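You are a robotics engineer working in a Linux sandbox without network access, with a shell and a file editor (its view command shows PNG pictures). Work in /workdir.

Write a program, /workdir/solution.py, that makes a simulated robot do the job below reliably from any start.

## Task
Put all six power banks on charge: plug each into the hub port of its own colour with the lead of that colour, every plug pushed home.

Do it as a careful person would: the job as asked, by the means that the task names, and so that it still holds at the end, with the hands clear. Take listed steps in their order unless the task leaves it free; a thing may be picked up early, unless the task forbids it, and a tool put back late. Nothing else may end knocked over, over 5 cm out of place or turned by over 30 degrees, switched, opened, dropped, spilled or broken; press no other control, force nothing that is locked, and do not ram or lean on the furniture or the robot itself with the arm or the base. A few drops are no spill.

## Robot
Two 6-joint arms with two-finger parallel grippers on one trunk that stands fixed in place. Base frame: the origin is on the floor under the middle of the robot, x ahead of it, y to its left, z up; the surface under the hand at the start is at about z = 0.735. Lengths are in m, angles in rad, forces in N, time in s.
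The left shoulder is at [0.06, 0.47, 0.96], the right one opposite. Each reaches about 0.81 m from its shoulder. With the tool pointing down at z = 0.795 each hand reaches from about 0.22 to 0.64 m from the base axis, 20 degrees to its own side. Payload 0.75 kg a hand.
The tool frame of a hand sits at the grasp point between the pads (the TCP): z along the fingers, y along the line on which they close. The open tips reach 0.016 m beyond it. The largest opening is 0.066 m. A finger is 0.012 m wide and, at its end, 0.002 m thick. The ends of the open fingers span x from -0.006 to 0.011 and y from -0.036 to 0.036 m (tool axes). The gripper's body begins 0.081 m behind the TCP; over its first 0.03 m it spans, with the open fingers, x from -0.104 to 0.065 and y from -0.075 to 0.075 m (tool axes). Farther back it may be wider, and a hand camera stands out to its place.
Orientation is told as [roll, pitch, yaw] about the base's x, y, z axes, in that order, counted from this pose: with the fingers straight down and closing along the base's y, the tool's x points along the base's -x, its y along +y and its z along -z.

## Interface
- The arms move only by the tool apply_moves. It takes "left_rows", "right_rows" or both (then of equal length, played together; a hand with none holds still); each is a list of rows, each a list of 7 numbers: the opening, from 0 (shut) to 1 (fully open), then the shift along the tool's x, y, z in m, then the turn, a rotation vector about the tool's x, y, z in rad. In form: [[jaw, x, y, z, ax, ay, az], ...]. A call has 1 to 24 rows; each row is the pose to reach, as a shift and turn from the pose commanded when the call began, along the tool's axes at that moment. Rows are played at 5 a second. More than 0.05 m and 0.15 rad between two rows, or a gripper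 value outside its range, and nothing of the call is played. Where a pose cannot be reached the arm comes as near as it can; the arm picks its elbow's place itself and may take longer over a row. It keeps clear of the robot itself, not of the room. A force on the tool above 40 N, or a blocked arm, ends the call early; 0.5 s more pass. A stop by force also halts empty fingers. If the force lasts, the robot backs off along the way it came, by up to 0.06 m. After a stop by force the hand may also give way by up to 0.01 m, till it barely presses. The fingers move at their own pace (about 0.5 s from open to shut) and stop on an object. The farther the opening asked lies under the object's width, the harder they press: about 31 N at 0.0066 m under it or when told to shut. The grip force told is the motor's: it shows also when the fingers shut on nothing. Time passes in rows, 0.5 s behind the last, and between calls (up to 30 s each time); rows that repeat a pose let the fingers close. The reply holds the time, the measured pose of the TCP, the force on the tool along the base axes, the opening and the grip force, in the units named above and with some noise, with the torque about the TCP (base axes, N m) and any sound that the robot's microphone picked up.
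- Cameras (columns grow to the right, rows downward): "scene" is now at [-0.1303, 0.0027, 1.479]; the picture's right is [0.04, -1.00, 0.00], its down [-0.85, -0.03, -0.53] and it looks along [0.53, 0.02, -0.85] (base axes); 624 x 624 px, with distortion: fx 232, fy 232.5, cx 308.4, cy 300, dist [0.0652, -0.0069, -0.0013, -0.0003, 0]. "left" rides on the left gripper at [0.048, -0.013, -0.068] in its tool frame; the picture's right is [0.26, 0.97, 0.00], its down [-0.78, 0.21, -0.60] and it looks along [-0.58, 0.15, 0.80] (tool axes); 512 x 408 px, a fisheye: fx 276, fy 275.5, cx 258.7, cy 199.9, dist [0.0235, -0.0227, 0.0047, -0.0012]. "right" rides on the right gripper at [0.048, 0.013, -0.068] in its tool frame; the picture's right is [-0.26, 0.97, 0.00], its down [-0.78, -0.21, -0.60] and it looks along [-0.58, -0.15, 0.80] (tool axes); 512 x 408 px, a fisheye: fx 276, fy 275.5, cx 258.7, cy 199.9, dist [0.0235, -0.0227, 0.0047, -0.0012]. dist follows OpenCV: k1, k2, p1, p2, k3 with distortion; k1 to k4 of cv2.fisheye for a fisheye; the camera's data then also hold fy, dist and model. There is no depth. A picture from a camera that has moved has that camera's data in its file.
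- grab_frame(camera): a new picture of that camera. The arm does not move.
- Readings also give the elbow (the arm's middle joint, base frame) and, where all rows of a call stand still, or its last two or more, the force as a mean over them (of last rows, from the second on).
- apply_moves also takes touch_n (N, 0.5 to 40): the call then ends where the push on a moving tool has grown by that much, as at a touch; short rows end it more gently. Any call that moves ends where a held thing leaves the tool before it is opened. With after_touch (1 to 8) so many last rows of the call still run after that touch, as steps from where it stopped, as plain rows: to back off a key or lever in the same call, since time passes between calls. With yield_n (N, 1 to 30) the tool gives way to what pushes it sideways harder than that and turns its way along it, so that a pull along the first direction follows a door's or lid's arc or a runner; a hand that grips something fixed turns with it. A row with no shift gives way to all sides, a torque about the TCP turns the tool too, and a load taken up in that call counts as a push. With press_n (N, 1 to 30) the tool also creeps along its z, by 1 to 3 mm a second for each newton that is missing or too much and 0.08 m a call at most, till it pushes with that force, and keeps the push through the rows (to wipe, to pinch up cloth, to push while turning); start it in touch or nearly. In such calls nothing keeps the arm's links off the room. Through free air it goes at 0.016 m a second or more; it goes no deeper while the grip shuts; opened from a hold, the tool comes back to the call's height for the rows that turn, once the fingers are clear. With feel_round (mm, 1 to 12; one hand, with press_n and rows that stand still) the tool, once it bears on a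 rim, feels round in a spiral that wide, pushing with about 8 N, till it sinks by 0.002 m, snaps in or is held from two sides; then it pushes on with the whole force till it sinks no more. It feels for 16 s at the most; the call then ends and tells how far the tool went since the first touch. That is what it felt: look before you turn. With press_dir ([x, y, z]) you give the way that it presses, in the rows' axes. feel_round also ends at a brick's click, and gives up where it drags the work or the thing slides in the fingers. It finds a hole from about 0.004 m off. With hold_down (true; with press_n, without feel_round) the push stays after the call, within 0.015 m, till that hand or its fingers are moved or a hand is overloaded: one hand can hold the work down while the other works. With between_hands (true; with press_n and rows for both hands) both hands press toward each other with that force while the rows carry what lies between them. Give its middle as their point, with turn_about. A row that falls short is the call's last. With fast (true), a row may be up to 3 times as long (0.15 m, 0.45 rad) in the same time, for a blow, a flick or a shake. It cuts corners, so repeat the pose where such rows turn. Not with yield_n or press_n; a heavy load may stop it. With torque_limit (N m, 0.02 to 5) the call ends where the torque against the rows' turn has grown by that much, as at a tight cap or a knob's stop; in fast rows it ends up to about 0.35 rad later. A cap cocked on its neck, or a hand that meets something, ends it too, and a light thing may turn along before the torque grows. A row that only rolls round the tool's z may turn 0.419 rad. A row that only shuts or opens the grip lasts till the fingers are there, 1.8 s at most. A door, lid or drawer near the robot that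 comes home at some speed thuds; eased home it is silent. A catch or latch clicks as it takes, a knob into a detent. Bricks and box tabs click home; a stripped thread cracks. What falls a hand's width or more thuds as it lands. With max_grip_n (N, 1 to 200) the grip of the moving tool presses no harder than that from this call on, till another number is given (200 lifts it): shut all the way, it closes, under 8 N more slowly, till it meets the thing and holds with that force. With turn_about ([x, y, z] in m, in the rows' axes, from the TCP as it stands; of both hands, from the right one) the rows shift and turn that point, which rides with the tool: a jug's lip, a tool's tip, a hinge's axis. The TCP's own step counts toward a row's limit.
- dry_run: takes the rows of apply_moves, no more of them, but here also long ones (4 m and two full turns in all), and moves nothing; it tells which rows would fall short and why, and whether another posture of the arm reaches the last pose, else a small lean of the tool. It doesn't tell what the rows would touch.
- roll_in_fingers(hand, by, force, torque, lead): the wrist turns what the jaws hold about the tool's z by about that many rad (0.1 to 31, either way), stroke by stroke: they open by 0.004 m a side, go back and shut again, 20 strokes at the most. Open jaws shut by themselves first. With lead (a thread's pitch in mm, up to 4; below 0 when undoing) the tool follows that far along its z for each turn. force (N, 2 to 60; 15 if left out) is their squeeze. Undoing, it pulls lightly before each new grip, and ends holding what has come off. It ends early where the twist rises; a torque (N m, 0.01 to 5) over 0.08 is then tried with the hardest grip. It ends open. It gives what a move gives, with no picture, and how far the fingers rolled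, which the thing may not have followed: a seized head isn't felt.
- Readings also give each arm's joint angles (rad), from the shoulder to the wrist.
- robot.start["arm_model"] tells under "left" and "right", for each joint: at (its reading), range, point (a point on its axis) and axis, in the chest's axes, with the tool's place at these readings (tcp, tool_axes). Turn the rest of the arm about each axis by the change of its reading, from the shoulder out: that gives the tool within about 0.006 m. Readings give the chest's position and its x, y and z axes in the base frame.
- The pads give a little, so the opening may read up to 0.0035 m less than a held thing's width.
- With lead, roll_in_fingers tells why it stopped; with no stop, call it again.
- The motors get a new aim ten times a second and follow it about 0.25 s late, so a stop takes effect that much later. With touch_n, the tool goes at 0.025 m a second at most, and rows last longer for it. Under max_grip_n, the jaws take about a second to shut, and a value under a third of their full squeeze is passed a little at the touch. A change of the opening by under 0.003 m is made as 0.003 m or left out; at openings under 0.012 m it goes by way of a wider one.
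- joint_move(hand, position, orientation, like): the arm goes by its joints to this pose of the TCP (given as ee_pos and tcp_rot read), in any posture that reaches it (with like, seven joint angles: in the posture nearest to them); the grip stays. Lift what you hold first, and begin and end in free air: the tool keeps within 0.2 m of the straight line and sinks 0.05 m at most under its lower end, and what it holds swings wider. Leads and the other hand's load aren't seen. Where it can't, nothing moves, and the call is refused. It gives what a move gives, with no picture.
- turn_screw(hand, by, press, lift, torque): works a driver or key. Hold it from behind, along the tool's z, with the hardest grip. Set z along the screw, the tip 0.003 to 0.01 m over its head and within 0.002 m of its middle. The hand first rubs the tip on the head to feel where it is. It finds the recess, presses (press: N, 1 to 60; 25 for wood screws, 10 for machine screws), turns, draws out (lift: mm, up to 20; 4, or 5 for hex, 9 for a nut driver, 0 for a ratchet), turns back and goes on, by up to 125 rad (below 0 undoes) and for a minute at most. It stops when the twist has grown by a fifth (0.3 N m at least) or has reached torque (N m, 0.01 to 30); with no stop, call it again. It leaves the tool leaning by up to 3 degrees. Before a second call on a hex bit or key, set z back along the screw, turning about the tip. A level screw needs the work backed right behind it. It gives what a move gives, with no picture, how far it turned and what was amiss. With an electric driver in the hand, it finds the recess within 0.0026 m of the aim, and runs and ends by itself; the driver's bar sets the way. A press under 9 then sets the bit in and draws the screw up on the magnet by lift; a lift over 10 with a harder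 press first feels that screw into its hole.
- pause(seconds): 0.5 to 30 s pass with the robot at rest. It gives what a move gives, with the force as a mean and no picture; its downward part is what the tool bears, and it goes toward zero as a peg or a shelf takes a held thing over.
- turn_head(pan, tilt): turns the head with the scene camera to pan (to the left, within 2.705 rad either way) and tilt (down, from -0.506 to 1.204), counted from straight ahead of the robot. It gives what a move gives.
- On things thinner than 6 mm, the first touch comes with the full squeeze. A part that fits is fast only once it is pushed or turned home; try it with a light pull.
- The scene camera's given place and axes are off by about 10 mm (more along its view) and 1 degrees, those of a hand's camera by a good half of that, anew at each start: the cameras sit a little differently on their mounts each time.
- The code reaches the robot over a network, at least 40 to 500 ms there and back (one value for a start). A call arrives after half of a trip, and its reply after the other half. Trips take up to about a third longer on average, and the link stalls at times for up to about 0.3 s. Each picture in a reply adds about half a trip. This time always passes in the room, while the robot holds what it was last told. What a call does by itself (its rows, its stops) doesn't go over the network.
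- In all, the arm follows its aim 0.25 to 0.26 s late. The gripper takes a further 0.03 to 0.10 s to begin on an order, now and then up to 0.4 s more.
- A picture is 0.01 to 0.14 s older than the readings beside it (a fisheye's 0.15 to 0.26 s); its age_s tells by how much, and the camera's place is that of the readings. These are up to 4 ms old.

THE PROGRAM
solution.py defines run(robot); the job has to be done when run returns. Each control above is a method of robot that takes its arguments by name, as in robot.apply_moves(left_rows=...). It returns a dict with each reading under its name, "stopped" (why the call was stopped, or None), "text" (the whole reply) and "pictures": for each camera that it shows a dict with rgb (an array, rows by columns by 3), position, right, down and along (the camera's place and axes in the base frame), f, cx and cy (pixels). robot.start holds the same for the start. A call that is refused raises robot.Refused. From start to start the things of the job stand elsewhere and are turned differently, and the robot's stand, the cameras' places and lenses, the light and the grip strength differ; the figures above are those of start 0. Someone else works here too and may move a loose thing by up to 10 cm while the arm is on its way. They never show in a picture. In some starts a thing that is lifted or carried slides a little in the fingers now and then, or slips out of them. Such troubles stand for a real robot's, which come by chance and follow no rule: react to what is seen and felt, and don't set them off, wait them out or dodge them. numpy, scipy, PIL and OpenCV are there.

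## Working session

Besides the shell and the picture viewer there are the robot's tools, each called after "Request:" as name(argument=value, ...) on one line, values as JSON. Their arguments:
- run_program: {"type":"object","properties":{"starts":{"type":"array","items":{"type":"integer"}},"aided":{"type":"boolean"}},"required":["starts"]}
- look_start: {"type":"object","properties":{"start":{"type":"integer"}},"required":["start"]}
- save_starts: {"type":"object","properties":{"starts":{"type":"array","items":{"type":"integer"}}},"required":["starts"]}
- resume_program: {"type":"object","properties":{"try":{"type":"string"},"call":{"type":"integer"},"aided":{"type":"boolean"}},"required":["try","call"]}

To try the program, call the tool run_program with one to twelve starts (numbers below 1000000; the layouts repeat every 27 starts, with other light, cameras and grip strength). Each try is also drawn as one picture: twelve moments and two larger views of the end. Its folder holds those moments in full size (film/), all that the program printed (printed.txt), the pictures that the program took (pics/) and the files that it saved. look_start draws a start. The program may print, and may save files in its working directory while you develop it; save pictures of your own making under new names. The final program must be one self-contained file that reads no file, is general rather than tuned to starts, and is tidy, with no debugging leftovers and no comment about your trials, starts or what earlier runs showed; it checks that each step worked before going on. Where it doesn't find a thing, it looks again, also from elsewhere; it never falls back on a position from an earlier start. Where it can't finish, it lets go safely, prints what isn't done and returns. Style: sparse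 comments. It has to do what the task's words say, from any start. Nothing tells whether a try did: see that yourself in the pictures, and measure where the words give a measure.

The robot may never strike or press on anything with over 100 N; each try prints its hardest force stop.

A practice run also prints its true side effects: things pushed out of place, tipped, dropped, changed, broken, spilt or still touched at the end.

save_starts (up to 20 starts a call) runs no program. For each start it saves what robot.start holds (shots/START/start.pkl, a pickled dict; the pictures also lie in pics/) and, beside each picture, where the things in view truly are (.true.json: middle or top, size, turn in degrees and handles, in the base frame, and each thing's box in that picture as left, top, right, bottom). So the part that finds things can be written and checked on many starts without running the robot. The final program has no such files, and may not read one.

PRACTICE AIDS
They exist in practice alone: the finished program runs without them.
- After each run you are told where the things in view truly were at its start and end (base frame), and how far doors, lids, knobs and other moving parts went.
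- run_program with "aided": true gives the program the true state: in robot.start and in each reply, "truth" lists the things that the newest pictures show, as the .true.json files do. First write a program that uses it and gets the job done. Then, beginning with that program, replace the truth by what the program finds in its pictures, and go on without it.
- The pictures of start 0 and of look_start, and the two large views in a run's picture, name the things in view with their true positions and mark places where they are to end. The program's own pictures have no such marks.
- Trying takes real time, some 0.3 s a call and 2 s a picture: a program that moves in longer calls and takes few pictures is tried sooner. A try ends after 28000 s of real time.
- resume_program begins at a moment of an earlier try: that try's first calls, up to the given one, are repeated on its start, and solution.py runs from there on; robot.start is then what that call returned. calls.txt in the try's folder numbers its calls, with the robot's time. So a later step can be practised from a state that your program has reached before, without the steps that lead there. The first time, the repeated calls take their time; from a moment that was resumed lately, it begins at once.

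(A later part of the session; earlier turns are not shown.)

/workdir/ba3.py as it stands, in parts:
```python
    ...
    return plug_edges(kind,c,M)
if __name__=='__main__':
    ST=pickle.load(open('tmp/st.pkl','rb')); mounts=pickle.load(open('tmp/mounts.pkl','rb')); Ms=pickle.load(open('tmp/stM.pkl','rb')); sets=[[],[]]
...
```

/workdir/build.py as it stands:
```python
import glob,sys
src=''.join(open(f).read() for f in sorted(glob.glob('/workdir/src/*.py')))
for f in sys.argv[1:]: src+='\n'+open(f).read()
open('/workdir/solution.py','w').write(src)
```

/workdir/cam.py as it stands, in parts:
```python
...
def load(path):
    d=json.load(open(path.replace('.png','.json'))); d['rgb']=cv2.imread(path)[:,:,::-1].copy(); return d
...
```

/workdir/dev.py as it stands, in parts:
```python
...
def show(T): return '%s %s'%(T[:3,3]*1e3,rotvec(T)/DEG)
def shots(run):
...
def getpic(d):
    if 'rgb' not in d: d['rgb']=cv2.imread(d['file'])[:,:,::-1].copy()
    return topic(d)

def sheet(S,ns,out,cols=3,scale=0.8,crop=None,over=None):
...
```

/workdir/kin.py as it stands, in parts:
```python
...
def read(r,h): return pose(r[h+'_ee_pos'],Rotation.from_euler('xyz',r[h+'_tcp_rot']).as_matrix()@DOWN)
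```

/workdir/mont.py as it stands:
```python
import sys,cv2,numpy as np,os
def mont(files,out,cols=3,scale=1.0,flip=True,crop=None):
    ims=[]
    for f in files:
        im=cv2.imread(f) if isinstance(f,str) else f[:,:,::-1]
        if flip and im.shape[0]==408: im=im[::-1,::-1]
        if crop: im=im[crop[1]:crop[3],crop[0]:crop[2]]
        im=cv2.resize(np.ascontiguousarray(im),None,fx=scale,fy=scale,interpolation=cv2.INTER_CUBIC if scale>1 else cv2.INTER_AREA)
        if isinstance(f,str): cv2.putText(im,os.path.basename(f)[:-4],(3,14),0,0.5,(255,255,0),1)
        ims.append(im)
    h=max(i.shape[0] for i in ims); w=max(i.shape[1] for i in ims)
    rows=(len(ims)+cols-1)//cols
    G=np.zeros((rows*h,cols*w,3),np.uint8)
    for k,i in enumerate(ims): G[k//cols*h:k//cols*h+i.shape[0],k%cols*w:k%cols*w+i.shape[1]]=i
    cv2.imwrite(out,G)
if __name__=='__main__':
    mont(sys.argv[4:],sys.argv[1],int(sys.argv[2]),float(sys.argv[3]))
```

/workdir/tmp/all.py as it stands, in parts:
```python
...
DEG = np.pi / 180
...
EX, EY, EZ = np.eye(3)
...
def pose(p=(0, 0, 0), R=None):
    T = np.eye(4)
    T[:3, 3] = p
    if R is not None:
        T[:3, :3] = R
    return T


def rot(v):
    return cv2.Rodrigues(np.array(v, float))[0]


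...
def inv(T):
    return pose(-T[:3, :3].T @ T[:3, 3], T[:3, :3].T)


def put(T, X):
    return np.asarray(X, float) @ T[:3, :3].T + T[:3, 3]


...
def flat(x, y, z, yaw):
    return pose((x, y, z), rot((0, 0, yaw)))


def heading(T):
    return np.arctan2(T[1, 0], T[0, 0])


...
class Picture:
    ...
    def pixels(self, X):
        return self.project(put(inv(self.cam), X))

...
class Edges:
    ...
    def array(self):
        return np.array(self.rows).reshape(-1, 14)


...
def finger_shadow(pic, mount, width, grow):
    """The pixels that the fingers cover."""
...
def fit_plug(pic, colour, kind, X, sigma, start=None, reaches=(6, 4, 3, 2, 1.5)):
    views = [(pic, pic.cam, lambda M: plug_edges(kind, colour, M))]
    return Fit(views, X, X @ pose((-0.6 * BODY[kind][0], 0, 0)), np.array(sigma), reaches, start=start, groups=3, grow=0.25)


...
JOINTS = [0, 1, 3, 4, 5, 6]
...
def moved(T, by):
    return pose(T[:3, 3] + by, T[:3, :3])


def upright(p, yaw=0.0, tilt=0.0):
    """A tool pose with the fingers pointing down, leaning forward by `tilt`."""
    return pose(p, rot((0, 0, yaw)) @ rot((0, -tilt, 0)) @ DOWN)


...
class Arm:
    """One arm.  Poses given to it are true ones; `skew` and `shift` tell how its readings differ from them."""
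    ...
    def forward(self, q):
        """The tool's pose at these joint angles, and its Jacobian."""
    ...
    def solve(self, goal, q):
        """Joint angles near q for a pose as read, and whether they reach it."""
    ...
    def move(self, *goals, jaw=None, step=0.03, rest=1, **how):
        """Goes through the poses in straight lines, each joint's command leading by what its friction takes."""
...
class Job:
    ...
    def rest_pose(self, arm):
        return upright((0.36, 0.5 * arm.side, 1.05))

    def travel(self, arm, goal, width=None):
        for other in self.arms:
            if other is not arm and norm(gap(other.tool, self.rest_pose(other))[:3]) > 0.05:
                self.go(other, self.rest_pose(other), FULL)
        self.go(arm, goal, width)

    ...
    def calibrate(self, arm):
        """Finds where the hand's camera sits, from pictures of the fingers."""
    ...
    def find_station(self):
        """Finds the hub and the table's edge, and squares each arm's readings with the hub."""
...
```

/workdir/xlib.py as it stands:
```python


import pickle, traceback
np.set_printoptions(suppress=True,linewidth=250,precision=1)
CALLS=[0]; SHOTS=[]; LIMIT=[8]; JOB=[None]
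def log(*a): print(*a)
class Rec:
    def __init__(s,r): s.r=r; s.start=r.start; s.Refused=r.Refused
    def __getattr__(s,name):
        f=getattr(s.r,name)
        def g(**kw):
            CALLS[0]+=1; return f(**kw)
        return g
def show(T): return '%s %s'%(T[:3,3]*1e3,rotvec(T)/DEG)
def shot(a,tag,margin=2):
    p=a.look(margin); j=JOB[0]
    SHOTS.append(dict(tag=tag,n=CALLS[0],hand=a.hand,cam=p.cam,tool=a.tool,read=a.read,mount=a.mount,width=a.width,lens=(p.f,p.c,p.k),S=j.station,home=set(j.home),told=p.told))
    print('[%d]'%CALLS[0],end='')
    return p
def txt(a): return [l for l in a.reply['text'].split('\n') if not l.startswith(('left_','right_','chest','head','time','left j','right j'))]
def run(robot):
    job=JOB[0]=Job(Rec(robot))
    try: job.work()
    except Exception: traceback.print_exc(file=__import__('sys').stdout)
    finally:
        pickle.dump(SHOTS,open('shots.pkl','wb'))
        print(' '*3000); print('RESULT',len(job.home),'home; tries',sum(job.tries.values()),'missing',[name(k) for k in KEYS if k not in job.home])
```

View /workdir/tmp/a.png

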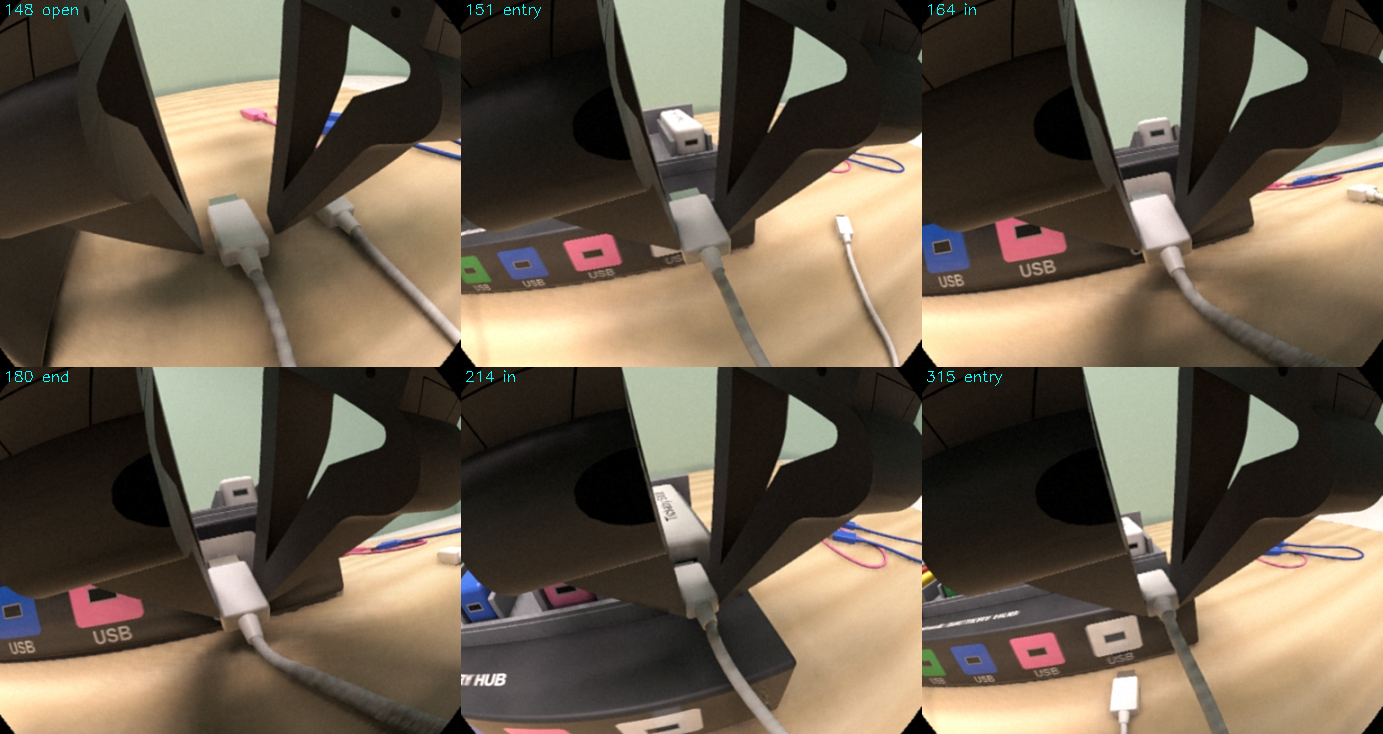

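```bash
cd /workdir; cat > t_ov.py <<'EOF'
from dev import *
def zoom(d,p,fits,c,half=70,k=4,extra=()):
    c=np.rint(c).astype(int); x0,y0=c[0]-half,c[1]-half
    M=np.array([[k,0,-k*x0],[0,k,-k*y0]],float)
    im=cv2.warpAffine(d['rgb'],M,(2*half*k,2*half*k),flags=cv2.INTER_CUBIC)
    im=np.clip(255*(im/255.)**0.75,0,255).astype(np.uint8)
    hid=cv2.warpAffine(p.hidden.astype(np.uint8),M,(2*half*k,2*half*k),flags=cv2.INTER_NEAREST)
    cv2.drawContours(im,cv2.findContours(hid,cv2.RETR_LIST,cv2.CHAIN_APPROX_NONE)[0],-1,(0,120,255),1)
    for f in fits:
        uv=p.pixels(put(f.pose,f.used[:,:3]))
        for q,g in zip(uv,f.good): cv2.circle(im,tuple(np.rint((q-(x0,y0))*k).astype(int)),2,(0,255,0) if g else (255,0,0),-1)
    for P in extra:
        for q in p.pixels(P): cv2.circle(im,tuple(np.rint((q-(x0,y0))*k).astype(int)),2,(255,255,0),-1)
    im=np.ascontiguousarray(im[::-1,::-1]); cv2.putText(im,'%d %s'%(d['n'],d['tag']),(3,14),0,0.5,(0,255,255),1)
    return im
if __name__=='__main__':
    S=shots(21); ims=[]
    for n,key,h in ((151,(5,0),([-16.6,0,26.3],-152.7)),(164,(5,0),([-16.6,0,26.3],-152.7)),(205,(5,1),([-15.3,0,24],-153.5)),(212,(5,1),([-15.3,0,22],-155.5)),(232,(5,1),([-15.8,0,21.5],-154.7)),(317,(5,1),([-15.3,0,28.2],-142.3))):
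        d=S[n]; p=getpic(d); p.hidden=finger_shadow(p,d['mount'],d['width'],1)
        hold=pose(np.array(h[0])*1e-3,rot((0,h[1]*DEG,0))); X=d['tool']@hold
        f=fit_plug(p,*key,X,(0.0012, 0.0002, 0.001, 0.005, 0.04, 0.005), reaches=(5, 3, 2, 1.5))
        print(n,f.count,f.share,show(inv(d['tool'])@f.pose),f.spread[:6]*1e3,d['width'])
        ims.append(zoom(d,p,[f],p.pixels(put(X,(-0.012,0,0))),56,4))
    mont(ims,'tmp/a.png',3,1,flip=False)
EOF
python3 t_ov.py
```

```text
151 14 0.35 [-16.023  -0.111  26.835] [  -0.072 -150.237    0.02 ] [ 1.007  0.159  0.6    4.957 16.693  4.904] 0.0148
164 13 0.325 [-15.978  -0.054  26.857] [  -0.024 -151.144   -0.   ] [ 0.908  0.16   0.574  4.957 17.699  4.857] 0.0148
205 12 0.5714285714285714 [-15.932  -0.132  22.791] [   0.051 -154.106   -0.001] [ 0.772  0.16   0.525  4.984 32.679  4.87 ] 0.011
212 13 0.5652173913043478 [-15.314  -0.015  21.65 ] [   0.036 -156.092   -0.005] [ 0.699  0.149  0.52   4.983 24.648  4.811] 0.011
232 18 0.8181818181818182 [-15.858   0.02   21.485] [  -0.057 -154.784    0.013] [ 0.716  0.156  0.488  4.974 21.596  4.568] 0.011
317 5 0.35714285714285715 [-15.844   0.002  27.895] [  -0.005 -142.834   -0.007] [ 1.111  0.2    0.564  4.986 36.253  4.996] 0.011
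```

View /workdir/tmp/a.png

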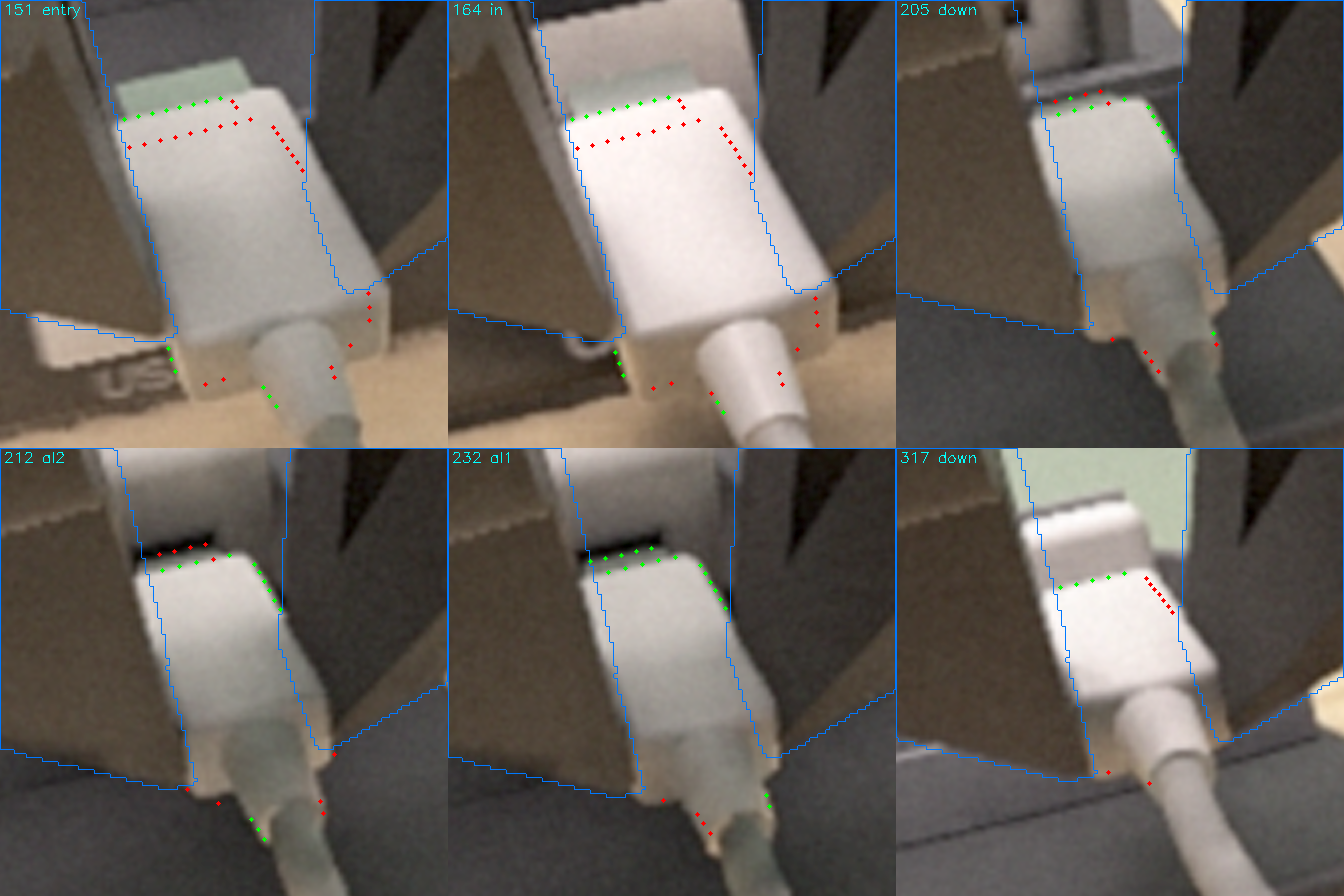

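```bash
cd /workdir; cat > t_ov2.py <<'EOF'
from t_ov import *
S=shots(21); ims=[]
for n in (67,69,79,83,212,214,226,265):
    d=S[n]; p=getpic(d); p.hidden[:]=0
    ims.append(zoom(d,p,[],p.pixels(put(d['tool'],(-0.012,0,0.02))),42,4))
mont(ims,'tmp/a.png',4,1,flip=False)
EOF
python3 t_ov2.py
```

```text
(no output)
```

View /workdir/tmp/a.png

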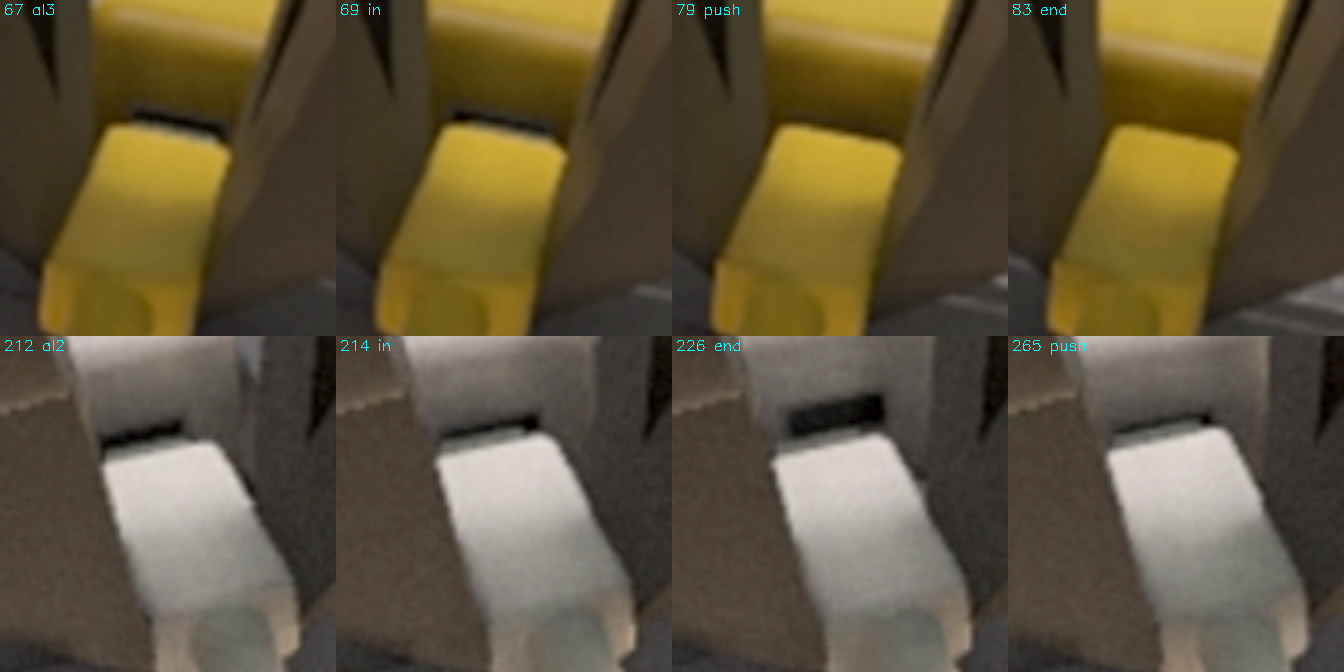

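```bash
cd /workdir; python3 - <<'EOF'
s=open('xlib.py').read()
s=s.replace("CALLS=[0];","PLAYS=[]; CALLS=[0];")
s=s.replace("def run(robot):","""_play=Arm.play
def play(self,aims,jaw=None,**how):
    try: _play(self,aims,jaw,**how)
    finally:
        r=self.reply; h=self.hand
        PLAYS.append(dict(n=CALLS[0],hand=h,aim=self.aim,read=self.read,q=self.q,lag=self.lag,force=self.force,ft=r[h+'_ft_force'],torque=r[h+'_torque'],J=self.forward(self.q)[1],raw=r[h+'_joint angles'],text=txt(self),last=aims[-3:],keys=[k for k in r if 'mean' in k]))
Arm.play=play
def run(robot):""")
s=s.replace("pickle.dump(SHOTS,open('shots.pkl','wb'))","pickle.dump(SHOTS,open('shots.pkl','wb')); pickle.dump(PLAYS,open('plays.pkl','wb'))")
open('xlib.py','w').write(s)
EOF
cat > exp6.py <<'EOF'
def work(self):
    for arm in self.arms: arm.move(self.rest_pose(arm))
    for arm in self.arms: self.calibrate(arm)
    self.find_station()
    # push shut fingers on the table and on the hub's front, each joint in turn
    for arm in self.arms[::-1]:
        self.travel(arm,upright(put(self.station,(-0.08,0.12*arm.side,0.15)),heading(self.station),0.45),0)
        G=upright(put(self.station,(-0.08,0.12*arm.side,0.05)),heading(self.station),0.45)
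        arm.move(G)
        for k in range(3):
            G=moved(G,0.006*EX); arm.move(G,step=0.003)
        log('MARK free',CALLS[0])
        for j in range(6):
            q=arm.solve(arm.aim,arm.q)[0]; base=q.copy()
            amp=(0.003,0.003,0.003,0.01,0.006,0.02)[j]
            for m in (1,2,3,4,3,2,1,0,-1,-2,-3,-2,-1,0):
                q=base.copy(); q[j]+=m*amp
                A=arm.forward(q)[0]; arm.play([A]*3)
        log('MARK end',CALLS[0])
Job.work=work
EOF
python3 build.py xlib.py exp6.py
```

```text
(no output)
```

Request:
run_program(starts=[0])

```text
start 0: the program ran to its end; ended at 253 s after 200 calls; force stops 0; side effects: none; picture: runs/022_start0/film.png
truly, at the start (base frame, m): short red lead middle [0.46, 0.337, 0.737]; wide red plug middle [0.535, 0.378, 0.739], turned -75.0 degrees; narrow red plug middle [0.546, 0.34, 0.739], turned -75.0 degrees; short yellow lead middle [0.275, 0.21, 0.737]; wide yellow plug middle [0.348, 0.255, 0.739], turned -71.0 degrees; narrow yellow plug middle [0.361, 0.217, 0.739], turned -71.0 degrees; short green lead middle [0.428, 0.53, 0.737]; wide green plug middle [0.512, 0.513, 0.739], turned -115.0 degrees; narrow green plug middle [0.495, 0.477, 0.739], turned -115.0 degrees; short blue lead middle [0.455, -0.352, 0.738]; wide blue plug middle [0.515, -0.29, 0.74], turned -57.0 degrees; narrow blue plug middle [0.536, -0.324, 0.739], turned -59.0 degrees; short pink lead middle [0.508, -0.287, 0.737]; wide pink plug middle [0.591, -0.269, 0.739], turned -92.0 degrees; narrow pink plug middle [0.591, -0.309, 0.739], turned -91.0 degrees; short white lead middle [0.353, -0.184, 0.737]
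truly, at the end (base frame, m): short red lead middle [0.46, 0.337, 0.737]; wide red plug middle [0.535, 0.378, 0.739], turned -75.0 degrees; narrow red plug middle [0.546, 0.34, 0.739], turned -75.0 degrees; short yellow lead middle [0.275, 0.21, 0.737]; wide yellow plug middle [0.348, 0.255, 0.739], turned -71.0 degrees; narrow yellow plug middle [0.361, 0.217, 0.739], turned -71.0 degrees; short green lead middle [0.428, 0.53, 0.737]; wide green plug middle [0.512, 0.513, 0.739], turned -115.0 degrees; narrow green plug middle [0.495, 0.477, 0.739], turned -115.0 degrees; short blue lead middle [0.455, -0.352, 0.738]; wide blue plug middle [0.515, -0.29, 0.74], turned -57.0 degrees; narrow blue plug middle [0.536, -0.324, 0.739], turned -59.0 degrees; short pink lead middle [0.508, -0.287, 0.737]; wide pink plug middle [0.591, -0.269, 0.739], turned -92.0 degrees; narrow pink plug middle [0.591, -0.309, 0.739], turned -91.0 degrees; short white lead middle [0.353, -0.184, 0.737]
                                                                                                                                                                                                                                                                                                                                                                                                                                                                                                                                                                                                                                                                                                                                                                                                                                                                                                                                                                                                                                                                                                                                                                                                                                                                                                                                                                                                                                                        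                                                                                                                                                                                                                                                                                                                                                                                                                                                                                                                                                                                                                                                                                                                                                                                                                                                                 
RESULT 0 home; tries 0 missing ['wide red plug', 'narrow red plug', 'wide yellow plug', 'narrow yellow plug', 'wide green plug', 'narrow green plug', 'wide blue plug', 'narrow blue plug', 'wide pink plug', 'narrow pink plug', 'wide white plug', 'narrow white plug']
```

```bash
cd /workdir; grep MARK runs/022_start0/printed.txt; cat > an7.py <<'EOF'
from dev import *
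import re
P=pickle.load(open('runs/022_start0/plays.pkl','rb'))
m=[int(x) for x in re.findall(r'MARK \w+ (\d+)',open('runs/022_start0/printed.txt').read())]
np.set_printoptions(precision=2)
for a,b in (m[:2],m[2:]):
    L=[p for p in P if a<p['n']<=b]
    print(L[0]['hand'],L[0]['keys'],L[0]['q'])
    for j in range(6):
        B=L[14*j:14*j+14]
        tau=np.array([-(p['J'].T@np.r_[p['force'],p['torque']]) for p in B]); lag=-np.array([p['lag'] for p in B]); q=np.array([p['q'] for p in B])
        k=np.polyfit(lag[:,j],tau[:,j],1)
        print(' j',j,'K %.0f'%k[0],'res %.2f'%np.std(tau[:,j]-np.polyval(k,lag[:,j])))
        if a==m[0]:
            print('   aim',np.round((q[:,j]+lag[:,j]-q[0,j])*1e3,1)); print('   lag',np.round(lag[:,j]*1e3,1)); print('   tau',tau[:,j])
EOF
python3 an7.py
```

```text
MARK free 25
MARK end 109
MARK free 116
MARK end 200
right ['left_mean force', 'right_mean force'] [ 1.14  0.75  1.44 -0.53  0.87  1.63]
 j 0 K 18 res 0.26
   aim [  0.8   3.8   6.8   9.8   6.8   3.8   0.8  -2.2  -5.2  -8.2 -11.2  -8.2  -5.2  -2.2]
   lag [ 0.8  3.7  3.9  4.7  1.6 -1.4 -2.3 -2.7 -3.4 -3.6 -3.   0.2  3.   3.8]
   tau [ 0.64  0.2   0.63  0.22  0.33 -0.   -0.2   0.61  0.6   0.17 -0.06  0.2   0.46  0.18]
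 j 1 K 112 res 0.55
   aim [ 9.5 12.5 15.5 18.5 15.5 12.5  9.5  6.5  3.4  0.4 -2.5  0.4  3.5  6.5]
   lag [  9.5  11.6  14.4   9.7   6.6   3.9   0.6  -2.7  -4.8  -7.6 -10.6  -7.4  -4.4  -0.2]
   tau [ 1.41  1.51  1.24 -0.02 -0.27 -0.65 -0.26 -0.28 -0.69 -1.45 -2.18 -1.16  0.08  0.21]
 j 2 K 216 res 1.15
   aim [ -0.3   2.7   5.7   8.8   5.7   2.7  -0.3  -3.2  -6.2  -9.3 -12.3  -9.3  -6.3  -3.3]
   lag [-0.3  2.5  5.6  7.9  4.2  1.1 -0.5 -4.2 -6.  -9.3 -3.5 -0.5  0.4  0.3]
   tau [ 1.95  1.78  0.73  1.92  1.72 -1.87  1.05 -1.06 -0.32 -1.54 -2.38  0.54  1.6   1.67]
 j 3 K 26 res 0.09
   aim [  1.8  11.8  21.8  31.8  21.8  11.8   1.8  -8.2 -18.2 -28.2 -38.2 -28.2 -18.2  -8.2]
   lag [ 1.8  9.8  6.6  2.2 -2.5 -6.3 -1.4 -8.  -0.4 -2.8 -6.   0.   8.6  5.5]
   tau [ 0.02  0.12  0.07  0.09  0.06 -0.25 -0.03 -0.19  0.09 -0.21 -0.3  -0.12  0.29  0.15]
 j 4 K 71 res 0.39
   aim [  6.9  12.9  18.9  24.9  18.9  12.9   6.9   0.9  -5.1 -11.1 -17.1 -11.1  -5.1   0.9]
   lag [ 6.9  0.4  1.3  8.  -0.8 -0.8 -5.5 -5.7 -6.8 -3.7 -6.3  2.8  5.3  1.5]
   tau [ 0.23 -0.16  0.58  0.1  -0.75  0.04 -0.84 -0.86 -0.94 -0.08 -0.25  0.76  0.04 -0.44]
 j 5 K 7 res 0.05
   aim [ -3.9  16.1  36.1  56.1  36.1  16.1  -3.9 -23.9 -43.9 -63.9 -83.9 -63.9 -43.9 -23.9]
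   lag [ -3.9   6.6  -2.7  -0.6  -1.7 -13.7  -3.4  -6.3  -4.9  -6.4  -9.4  10.   -3.9   7.1]
   tau [-0.04  0.09 -0.06 -0.07  0.02 -0.1   0.02 -0.1   0.07  0.05 -0.07  0.06 -0.06  0.09]
left ['left_mean force', 'right_mean force'] [ 0.8   0.39  2.15 -0.84  0.33  1.56]
 j 0 K 58 res 0.21
 j 1 K 119 res 0.28
 j 2 K 354 res 0.69
 j 3 K 2 res 0.09
 j 4 K 35 res 0.17
 j 5 K 8 res 0.06
```

```bash
cd /workdir; cat > an8.py <<'EOF'
from dev import *
P=pickle.load(open('runs/022_start0/plays.pkl','rb'))
np.set_printoptions(precision=1)
L=[p for p in P if 25<p['n']<=109]
for p in L[:14]+L[28:42]:
    tau=-(p['J'].T@np.r_[p['force'],p['torque']])
    print(p['n'],'q',(p['q']-L[0]['q'])*1e3,'raw',(np.array(p['raw'])[JOINTS]-L[0]['q'])*1e3,'lag',-p['lag']*1e3,'tau',np.round(tau*10).astype(int),'F',p['force'],np.array(p['ft']))
EOF
python3 an8.py
```

```text
26 q [0. 0. 0. 0. 0. 0.] raw [-0.8 -0.4 -0.4  0.1 -0.5 -0.6] lag [ 0.8  9.7 -5.2  5.1 -0.9 -9.2] tau [  6  -3 -25  -2 -15   1] F [-3.7 -8.4  2.1] [-2.7 -8.2  2.4]
27 q [ 0.1  0.1 -0.1 -0.1 -0.5 -3.4] raw [-0.8 -0.4 -0.4  0.1 -2.5 -3.6] lag [ 3.7  9.6 -5.1  5.2 -0.5 -5.8] tau [ 2  4 -8  0 -9  0] F [-1.7 -3.2  2.2] [-3.  -2.6  1.8]
28 q [ 3.   0.2  0.2 -0.9 -1.9 -3. ] raw [ 2.2 -0.4 -0.4  0.1 -2.5 -3.6] lag [ 3.9  9.5 -5.4  5.9  0.9 -6.1] tau [  6   1 -20  -1 -15   1] F [-3.  -6.9  2.9] [-2.8 -7.2  2.8]
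29 q [ 5.1  0.2  0.1 -0.2 -3.5 -3.2] raw [ 4.2 -0.4 -0.4  0.1 -3.5 -3.6] lag [ 4.7  9.5 -5.3  5.3  2.6 -5.9] tau [ 2  6 -5  0 -7  0] F [-1.2 -2.5  2.4] [-1.2 -4.   2.5]
30 q [ 5.2  0.5 -0.4 -0.2 -3.3 -3.2] raw [ 4.2  1.6 -0.4  0.1 -3.5 -3.6] lag [ 1.6  9.1 -4.7  5.2  2.3 -5.9] tau [  3   4 -11   0 -11   0] F [-2.  -4.1  2.6] [-2.5 -4.3  2.9]
31 q [ 5.2  0.7 -0.5 -0.2 -3.5 -3.2] raw [ 4.2  1.6 -0.4  0.1 -3.5 -3.6] lag [-1.4  9.  -4.8  5.3  2.5 -6. ] tau [ 0  3 -7  0 -7  1] F [-1.7 -2.6  1.8] [-2.  -2.7  2.2]
32 q [ 3.2  1.9 -1.  -0.1 -6.8 -4.4] raw [ 2.2  1.6 -0.4  0.1 -5.5 -3.6] lag [-2.3  7.8 -4.2  5.2  5.8 -4.8] tau [-2  8  2  0 -3  0] F [-0.8 -0.1  2. ] [0.1 1.1 1.2]
33 q [ 0.5  1.3 -1.9 -0.8  1.2 -5.5] raw [ 1.2  1.6 -1.4  0.1  1.5 -5.6] lag [-2.7  8.4 -3.3  5.9 -2.2 -3.7] tau [  6  -1 -26  -2 -16   0] F [-4.2 -9.1  2.7] [-4.3 -9.7  2.2]
34 q [-1.8  2.  -3.1  0.5  2.  -5.1] raw [-2.8  1.6 -3.4  0.1  1.5 -5.6] lag [-3.4  7.8 -2.1  4.6 -2.9 -4.1] tau [  6   0 -22  -2 -15   0] F [-3.5 -7.5  2.7] [-4.1 -7.4  2.2]
35 q [-4.5  2.2 -3.2  0.   1.3 -6. ] raw [-4.8  1.6 -3.4  0.1  1.5 -5.6] lag [-3.6  7.5 -2.1  5.1 -2.3 -3.2] tau [  2   3 -12  -2 -11   0] F [-2.5 -4.1  2.5] [-2.  -2.5  3. ]
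36 q [-8.1  2.6 -3.6  0.2  2.3 -5.2] raw [-7.8  1.6 -3.4  0.1  1.5 -5.6] lag [-3.   7.1 -1.6  4.8 -3.2 -4. ] tau [-1  7 -4  0 -7  0] F [-1.6 -2.1  2.6] [-1.2 -2.7  1.9]
37 q [-8.4  2.8 -3.6  0.3  1.1 -4.7] raw [-7.8  1.6 -3.4  0.1  1.5 -5.6] lag [ 0.2  6.9 -1.5  4.7 -2.1 -4.5] tau [ 2  7 -5  1 -8  0] F [-1.4 -2.6  2.7] [-2.  -3.2  1.4]
38 q [-8.1  3.2 -4.1  0.4  1.2 -4.5] raw [-7.8  3.6 -3.4  0.1  1.5 -5.6] lag [ 3.   6.5 -1.2  4.7 -2.2 -4.7] tau [ 5  2 -8  1 -6  1] F [-0.9 -3.4  1.5] [-1.3 -3.3  1.8]
39 q [-5.9  3.2 -3.7  0.3 -0.8 -4.2] raw [-5.8  3.6 -3.4  0.1 -0.5 -5.6] lag [ 3.8  6.4 -1.5  4.7 -0.1 -4.9] tau [ 2  7 -1  1 -5  0] F [-0.6 -1.3  2.3] [ 0.9 -0.6  2.3]
54 q [-3.5  9.5 -1.9  5.3 -5.2 -6.5] raw [-4.8 10.6 -1.4  5.1 -5.5 -5.6] lag [ 1.3  0.2 -0.3 -0.2  4.2 -2.6] tau [-5  7 20  3 13  0] F [ 2.3  5.  -1. ] [ 0.5  2.  -1.3]
55 q [-3.5  9.6 -1.6  5.2 -5.3 -6.5] raw [-4.8 10.6 -1.4  5.1 -5.5 -5.6] lag [ 1.4  0.1  2.5 -0.2  4.3 -2.7] tau [-7  3 18  2 12  0] F [ 2.2  5.8 -1.5] [ 2.9  6.2 -0.9]
56 q [-3.9 10.  -1.7  5.9  1.4 -9.3] raw [-4.8 10.6 -1.4  5.1  1.5 -9.6] lag [ 1.8 -0.4  5.6 -0.8 -2.4  0.2] tau [1 1 7 1 6 0] F [ 1.4  1.8 -0.9] [ 0.9  2.4 -2.1]
57 q [-3.9  9.7 -1.   5.8  1.2 -9.2] raw [-4.8 10.6 -0.4  5.1  1.5 -9.6] lag [ 1.7 -0.1  7.9 -0.8 -2.2  0. ] tau [-5  6 19  2 12  0] F [ 2.5  5.5 -0.9] [ 2.8  5.5 -0.7]
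58 q [-4.   9.6 -0.3  5.6  0.8 -9.6] raw [-4.8 10.6 -0.4  5.1  1.5 -9.6] lag [ 1.8  0.1  4.2 -0.5 -1.8  0.5] tau [-4  5 17  2 10  0] F [ 2.3  4.9 -0.9] [ 2.6  4.8 -1.2]
59 q [-3.8  9.7 -0.2  5.7  4.4 -9.5] raw [-4.8 10.6 -0.4  5.1  4.5 -9.6] lag [ 1.7 -0.   1.1 -0.7 -5.3  0.4] tau [  4  -8 -19  -1  -9   1] F [-2.3 -5.5  0.1] [-2.5 -6.   0.2]
60 q [-3.6 10.7 -1.6  2.6  1.2 -2.9] raw [-4.8 10.6 -0.4  2.1  1.5 -2.6] lag [ 1.5 -1.1 -0.5  2.4 -2.2 -6.2] tau [-2  4 10  0  4 -1] F [1.4 3.2 0. ] [ 1.2  3.6 -0.5]
61 q [-3.8 10.2 -0.9  2.6  0.  -2.9] raw [-4.8 10.6 -0.4  2.1  1.5 -2.6] lag [ 1.6 -0.6 -4.2  2.5 -1.  -6.2] tau [  3  -6 -11  -1  -5   0] F [-1.1 -2.9 -0.2] [-0.8 -3.  -0.6]
62 q [-3.6  9.7 -2.1  0.4 -2.2 -2.3] raw [-2.8 10.6 -1.4  0.1 -2.5 -2.6] lag [ 1.5 -0.1 -6.   4.6  1.2 -6.9] tau [ 0 -5 -3 -2 -2 -1] F [-0.1  0.3 -0.7] [1.7 3.1 0.3]
63 q [-3.7  9.2 -1.8  0.3 -2.7 -4. ] raw [-2.8  8.6 -1.4  0.1 -2.5 -3.6] lag [ 1.5  0.5 -9.3  4.8  1.7 -5.2] tau [  4 -11 -15  -2  -6   0] F [-1.4 -3.8 -1. ] [-1.9 -3.4 -0.7]
64 q [ -3.4   9.8 -10.6   0.1   0.1  -5.2] raw [ -2.8   8.6 -10.4   0.1  -0.5  -5.6] lag [ 1.2 -0.1 -3.5  5.  -1.1 -3.9] tau [  7 -11 -24  -3 -12   0] F [-2.5 -6.7  0. ] [-2.5 -6.4  0.6]
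65 q [ -3.3   9.6 -10.6  -0.   -0.2  -2.4] raw [ -2.8   8.6 -10.4   0.1  -0.5  -2.6] lag [ 1.2  0.1 -0.5  5.1 -0.8 -6.7] tau [ 0  1  5  0  3 -1] F [ 1.   1.8 -0.4] [ 1.1  3.  -0.2]
66 q [-3.3  9.4 -8.5 -1.2 -3.2 -5.4] raw [-2.8  8.6 -8.4  0.1 -2.5 -5.6] lag [ 1.1  0.3  0.4  6.3  2.2 -3.7] tau [-5  8 16  3  9  1] F [ 1.7  4.  -0.1] [-0.1  1.1 -0.9]
67 q [-3.7  9.2 -5.4 -0.2 -3.  -5.3] raw [-2.8  8.6 -5.4  0.1 -2.5 -5.6] lag [ 1.5  0.5  0.3  5.3  2.1 -3.8] tau [-3  4 17  3 10  0] F [ 2.7  5.2 -1.1] [ 2.6  6.6 -1. ]
```

```bash
cd /workdir; cat > t_ov3.py <<'EOF'
from t_ov import *
S=shots(21); ims=[]
for n,key,X in ((139,(5,0),(457.3,-182.5,734,-10.3)),(143,(5,0),(456.1,-182.6,737.1,-10.6)),(148,(5,0),(456.1,-182.6,737.1,-10.6)),(191,(5,1),(374.3,-176.9,737.6,-40.3)),(194,(5,1),(374.2,-177.6,738.7,-40.9)),(200,(5,1),(374.2,-177.6,738.7,-40.9))):
    d=S[n]; p=getpic(d); X=flat(*np.array(X[:3])*1e-3,X[3]*DEG)
    f=fit_plug(p,*key,X,(0.003, 0.003, 0.003, 0.04, 0.05, 0.04))
    print(n,f.count,f.share,show(f.pose),f.spread[:6]*1e3,f.x[6:])
    ims.append(zoom(d,p,[f],p.pixels(put(X,(-0.012,0,0))),56,4))
mont(ims,'tmp/a.png',3,1,flip=False)
EOF
python3 t_ov3.py
```

```text
139 64 0.8 [ 457.595 -182.61   733.601] [  0.1    -0.761 -10.347] [ 0.94   0.329  1.357 28.32  26.277  7.482] [-0.049 -0.045  0.012]
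143 53 0.7361111111111112 [ 455.728 -182.451  737.402] [  0.453   1.405 -10.652] [ 0.832  0.184  0.76  20.759 18.122  5.7  ] [ 0.104 -0.061  0.027]
148 51 0.7183098591549296 [ 457.102 -183.065  736.151] [  0.544   1.458 -10.847] [ 0.903  0.211  0.719 20.258 18.275  6.851] [ 0.056 -0.082  0.037]
191 56 0.9032258064516129 [ 374.355 -177.037  737.411] [  0.222   0.363 -40.252] [ 0.98   0.315  1.433 29.801 27.04   7.88 ] [-0.034 -0.054  0.096]
194 45 0.8333333333333334 [ 374.146 -177.529  738.727] [ -0.487   0.919 -40.892] [ 1.061  0.217  0.981 28.609 21.618  8.398] [-0.003 -0.059  0.05 ]
200 40 0.7547169811320755 [ 374.271 -177.525  738.239] [  0.079   0.523 -40.749] [ 1.053  0.238  0.872 28.879 21.432  9.282] [-0.019 -0.013  0.024]
```

View /workdir/tmp/a.png

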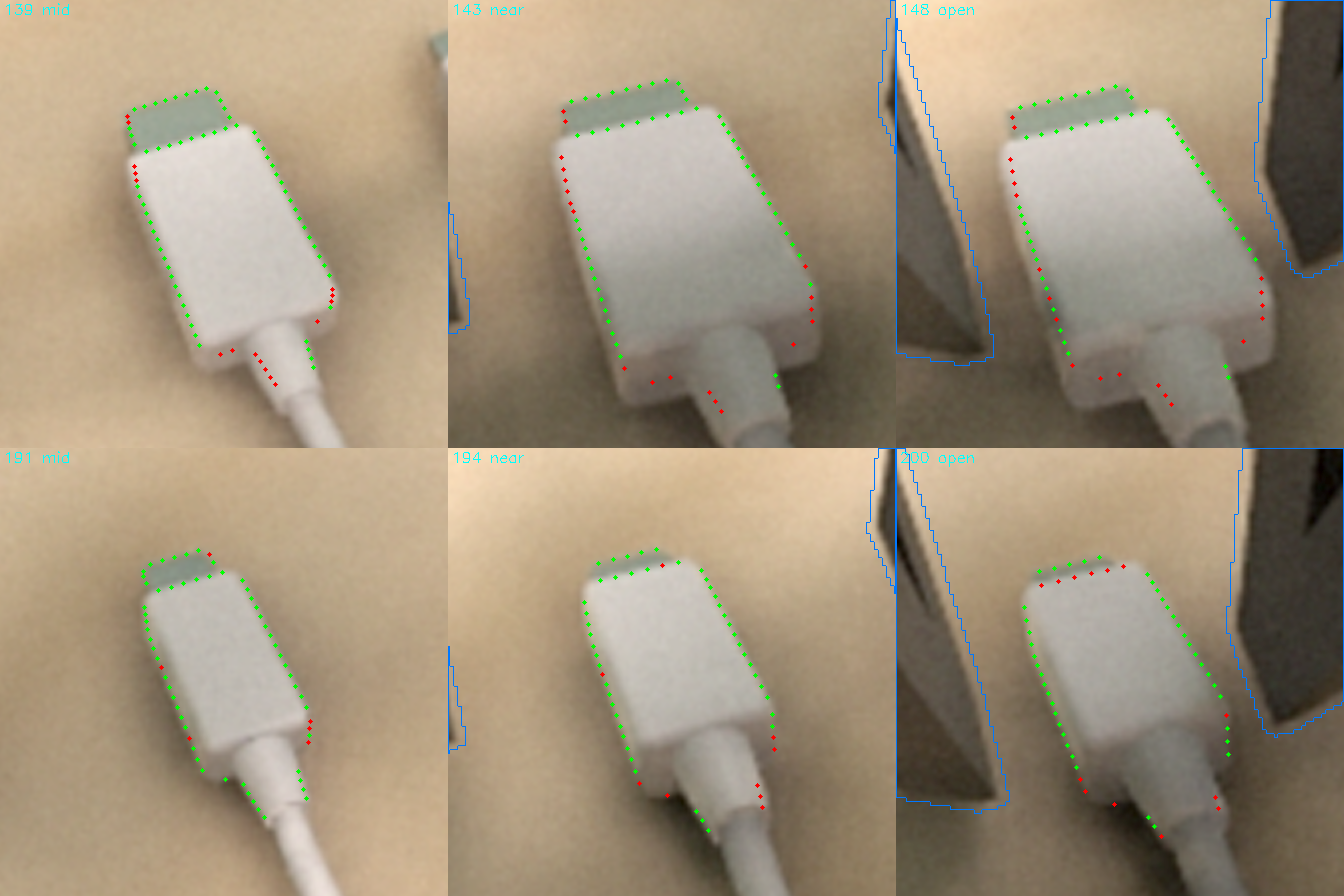

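```bash
cd /workdir; grep -v '^\.$' runs/021_start0/printed.txt | grep -B1 "not where" | cut -c1-100; ls -l --time-style=full-iso runs/021_start0/pics/000_scene.png runs/021_start0/film.png runs/021_start0/shots.pkl runs/022_start0/film.png| cut -c30-100; python3 -c "
from dev import *
S=shots(21); print([(n,d['tag']) for n,d in S.items() if 612<n<645 or 680<n<712])
ns=[n for n,d in S.items() if d['tag']=='mid' and 620<n<635]
sheet(S,[ns[0],687,[n for n,d in S.items() if d['tag']=='glance' and n>687][0]],'tmp/a.png',3,0.9)"
```

```text
[629] mid 0.45 0.24 12 [372.5 -37.7 736. ] [  -0.7   -0.3 -166.9]
the narrow white plug is not where it was; looking again
--
[643] mid 0.45 0.22 11 [371.1 -37.4 739. ] [   1.1   -0.4 -166.9]
the narrow white plug is not where it was; looking again
--
[706] mid 0.59 0.42 26 [431.7 336.2 743.5] [-1.6 -1.4 51.5]
the narrow red plug is not where it was; looking again
05 1970-01-01 00:00:00.000000000 +0000 runs/021_start0/film.png
47 1970-01-01 00:00:00.000000000 +0000 runs/021_start0/pics/000_scene.p
16 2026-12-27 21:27:15.925123123 +0000 runs/021_start0/shots.pkl
61 1970-01-01 00:00:00.000000000 +0000 runs/022_start0/film.png
[(613, 'end'), (619, 'glance'), (621, 'glance'), (624, 'glance'), (627, 'glance'), (629, 'mid'), (633, 'glance'), (635, 'glance'), (638, 'glance'), (641, 'glance'), (643, 'mid'), (681, 'push'), (687, 'end'), (692, 'glance'), (694, 'glance'), (696, 'glance'), (698, 'glance'), (700, 'glance'), (702, 'glance'), (704, 'glance'), (706, 'mid'), (710, 'glance')]
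```

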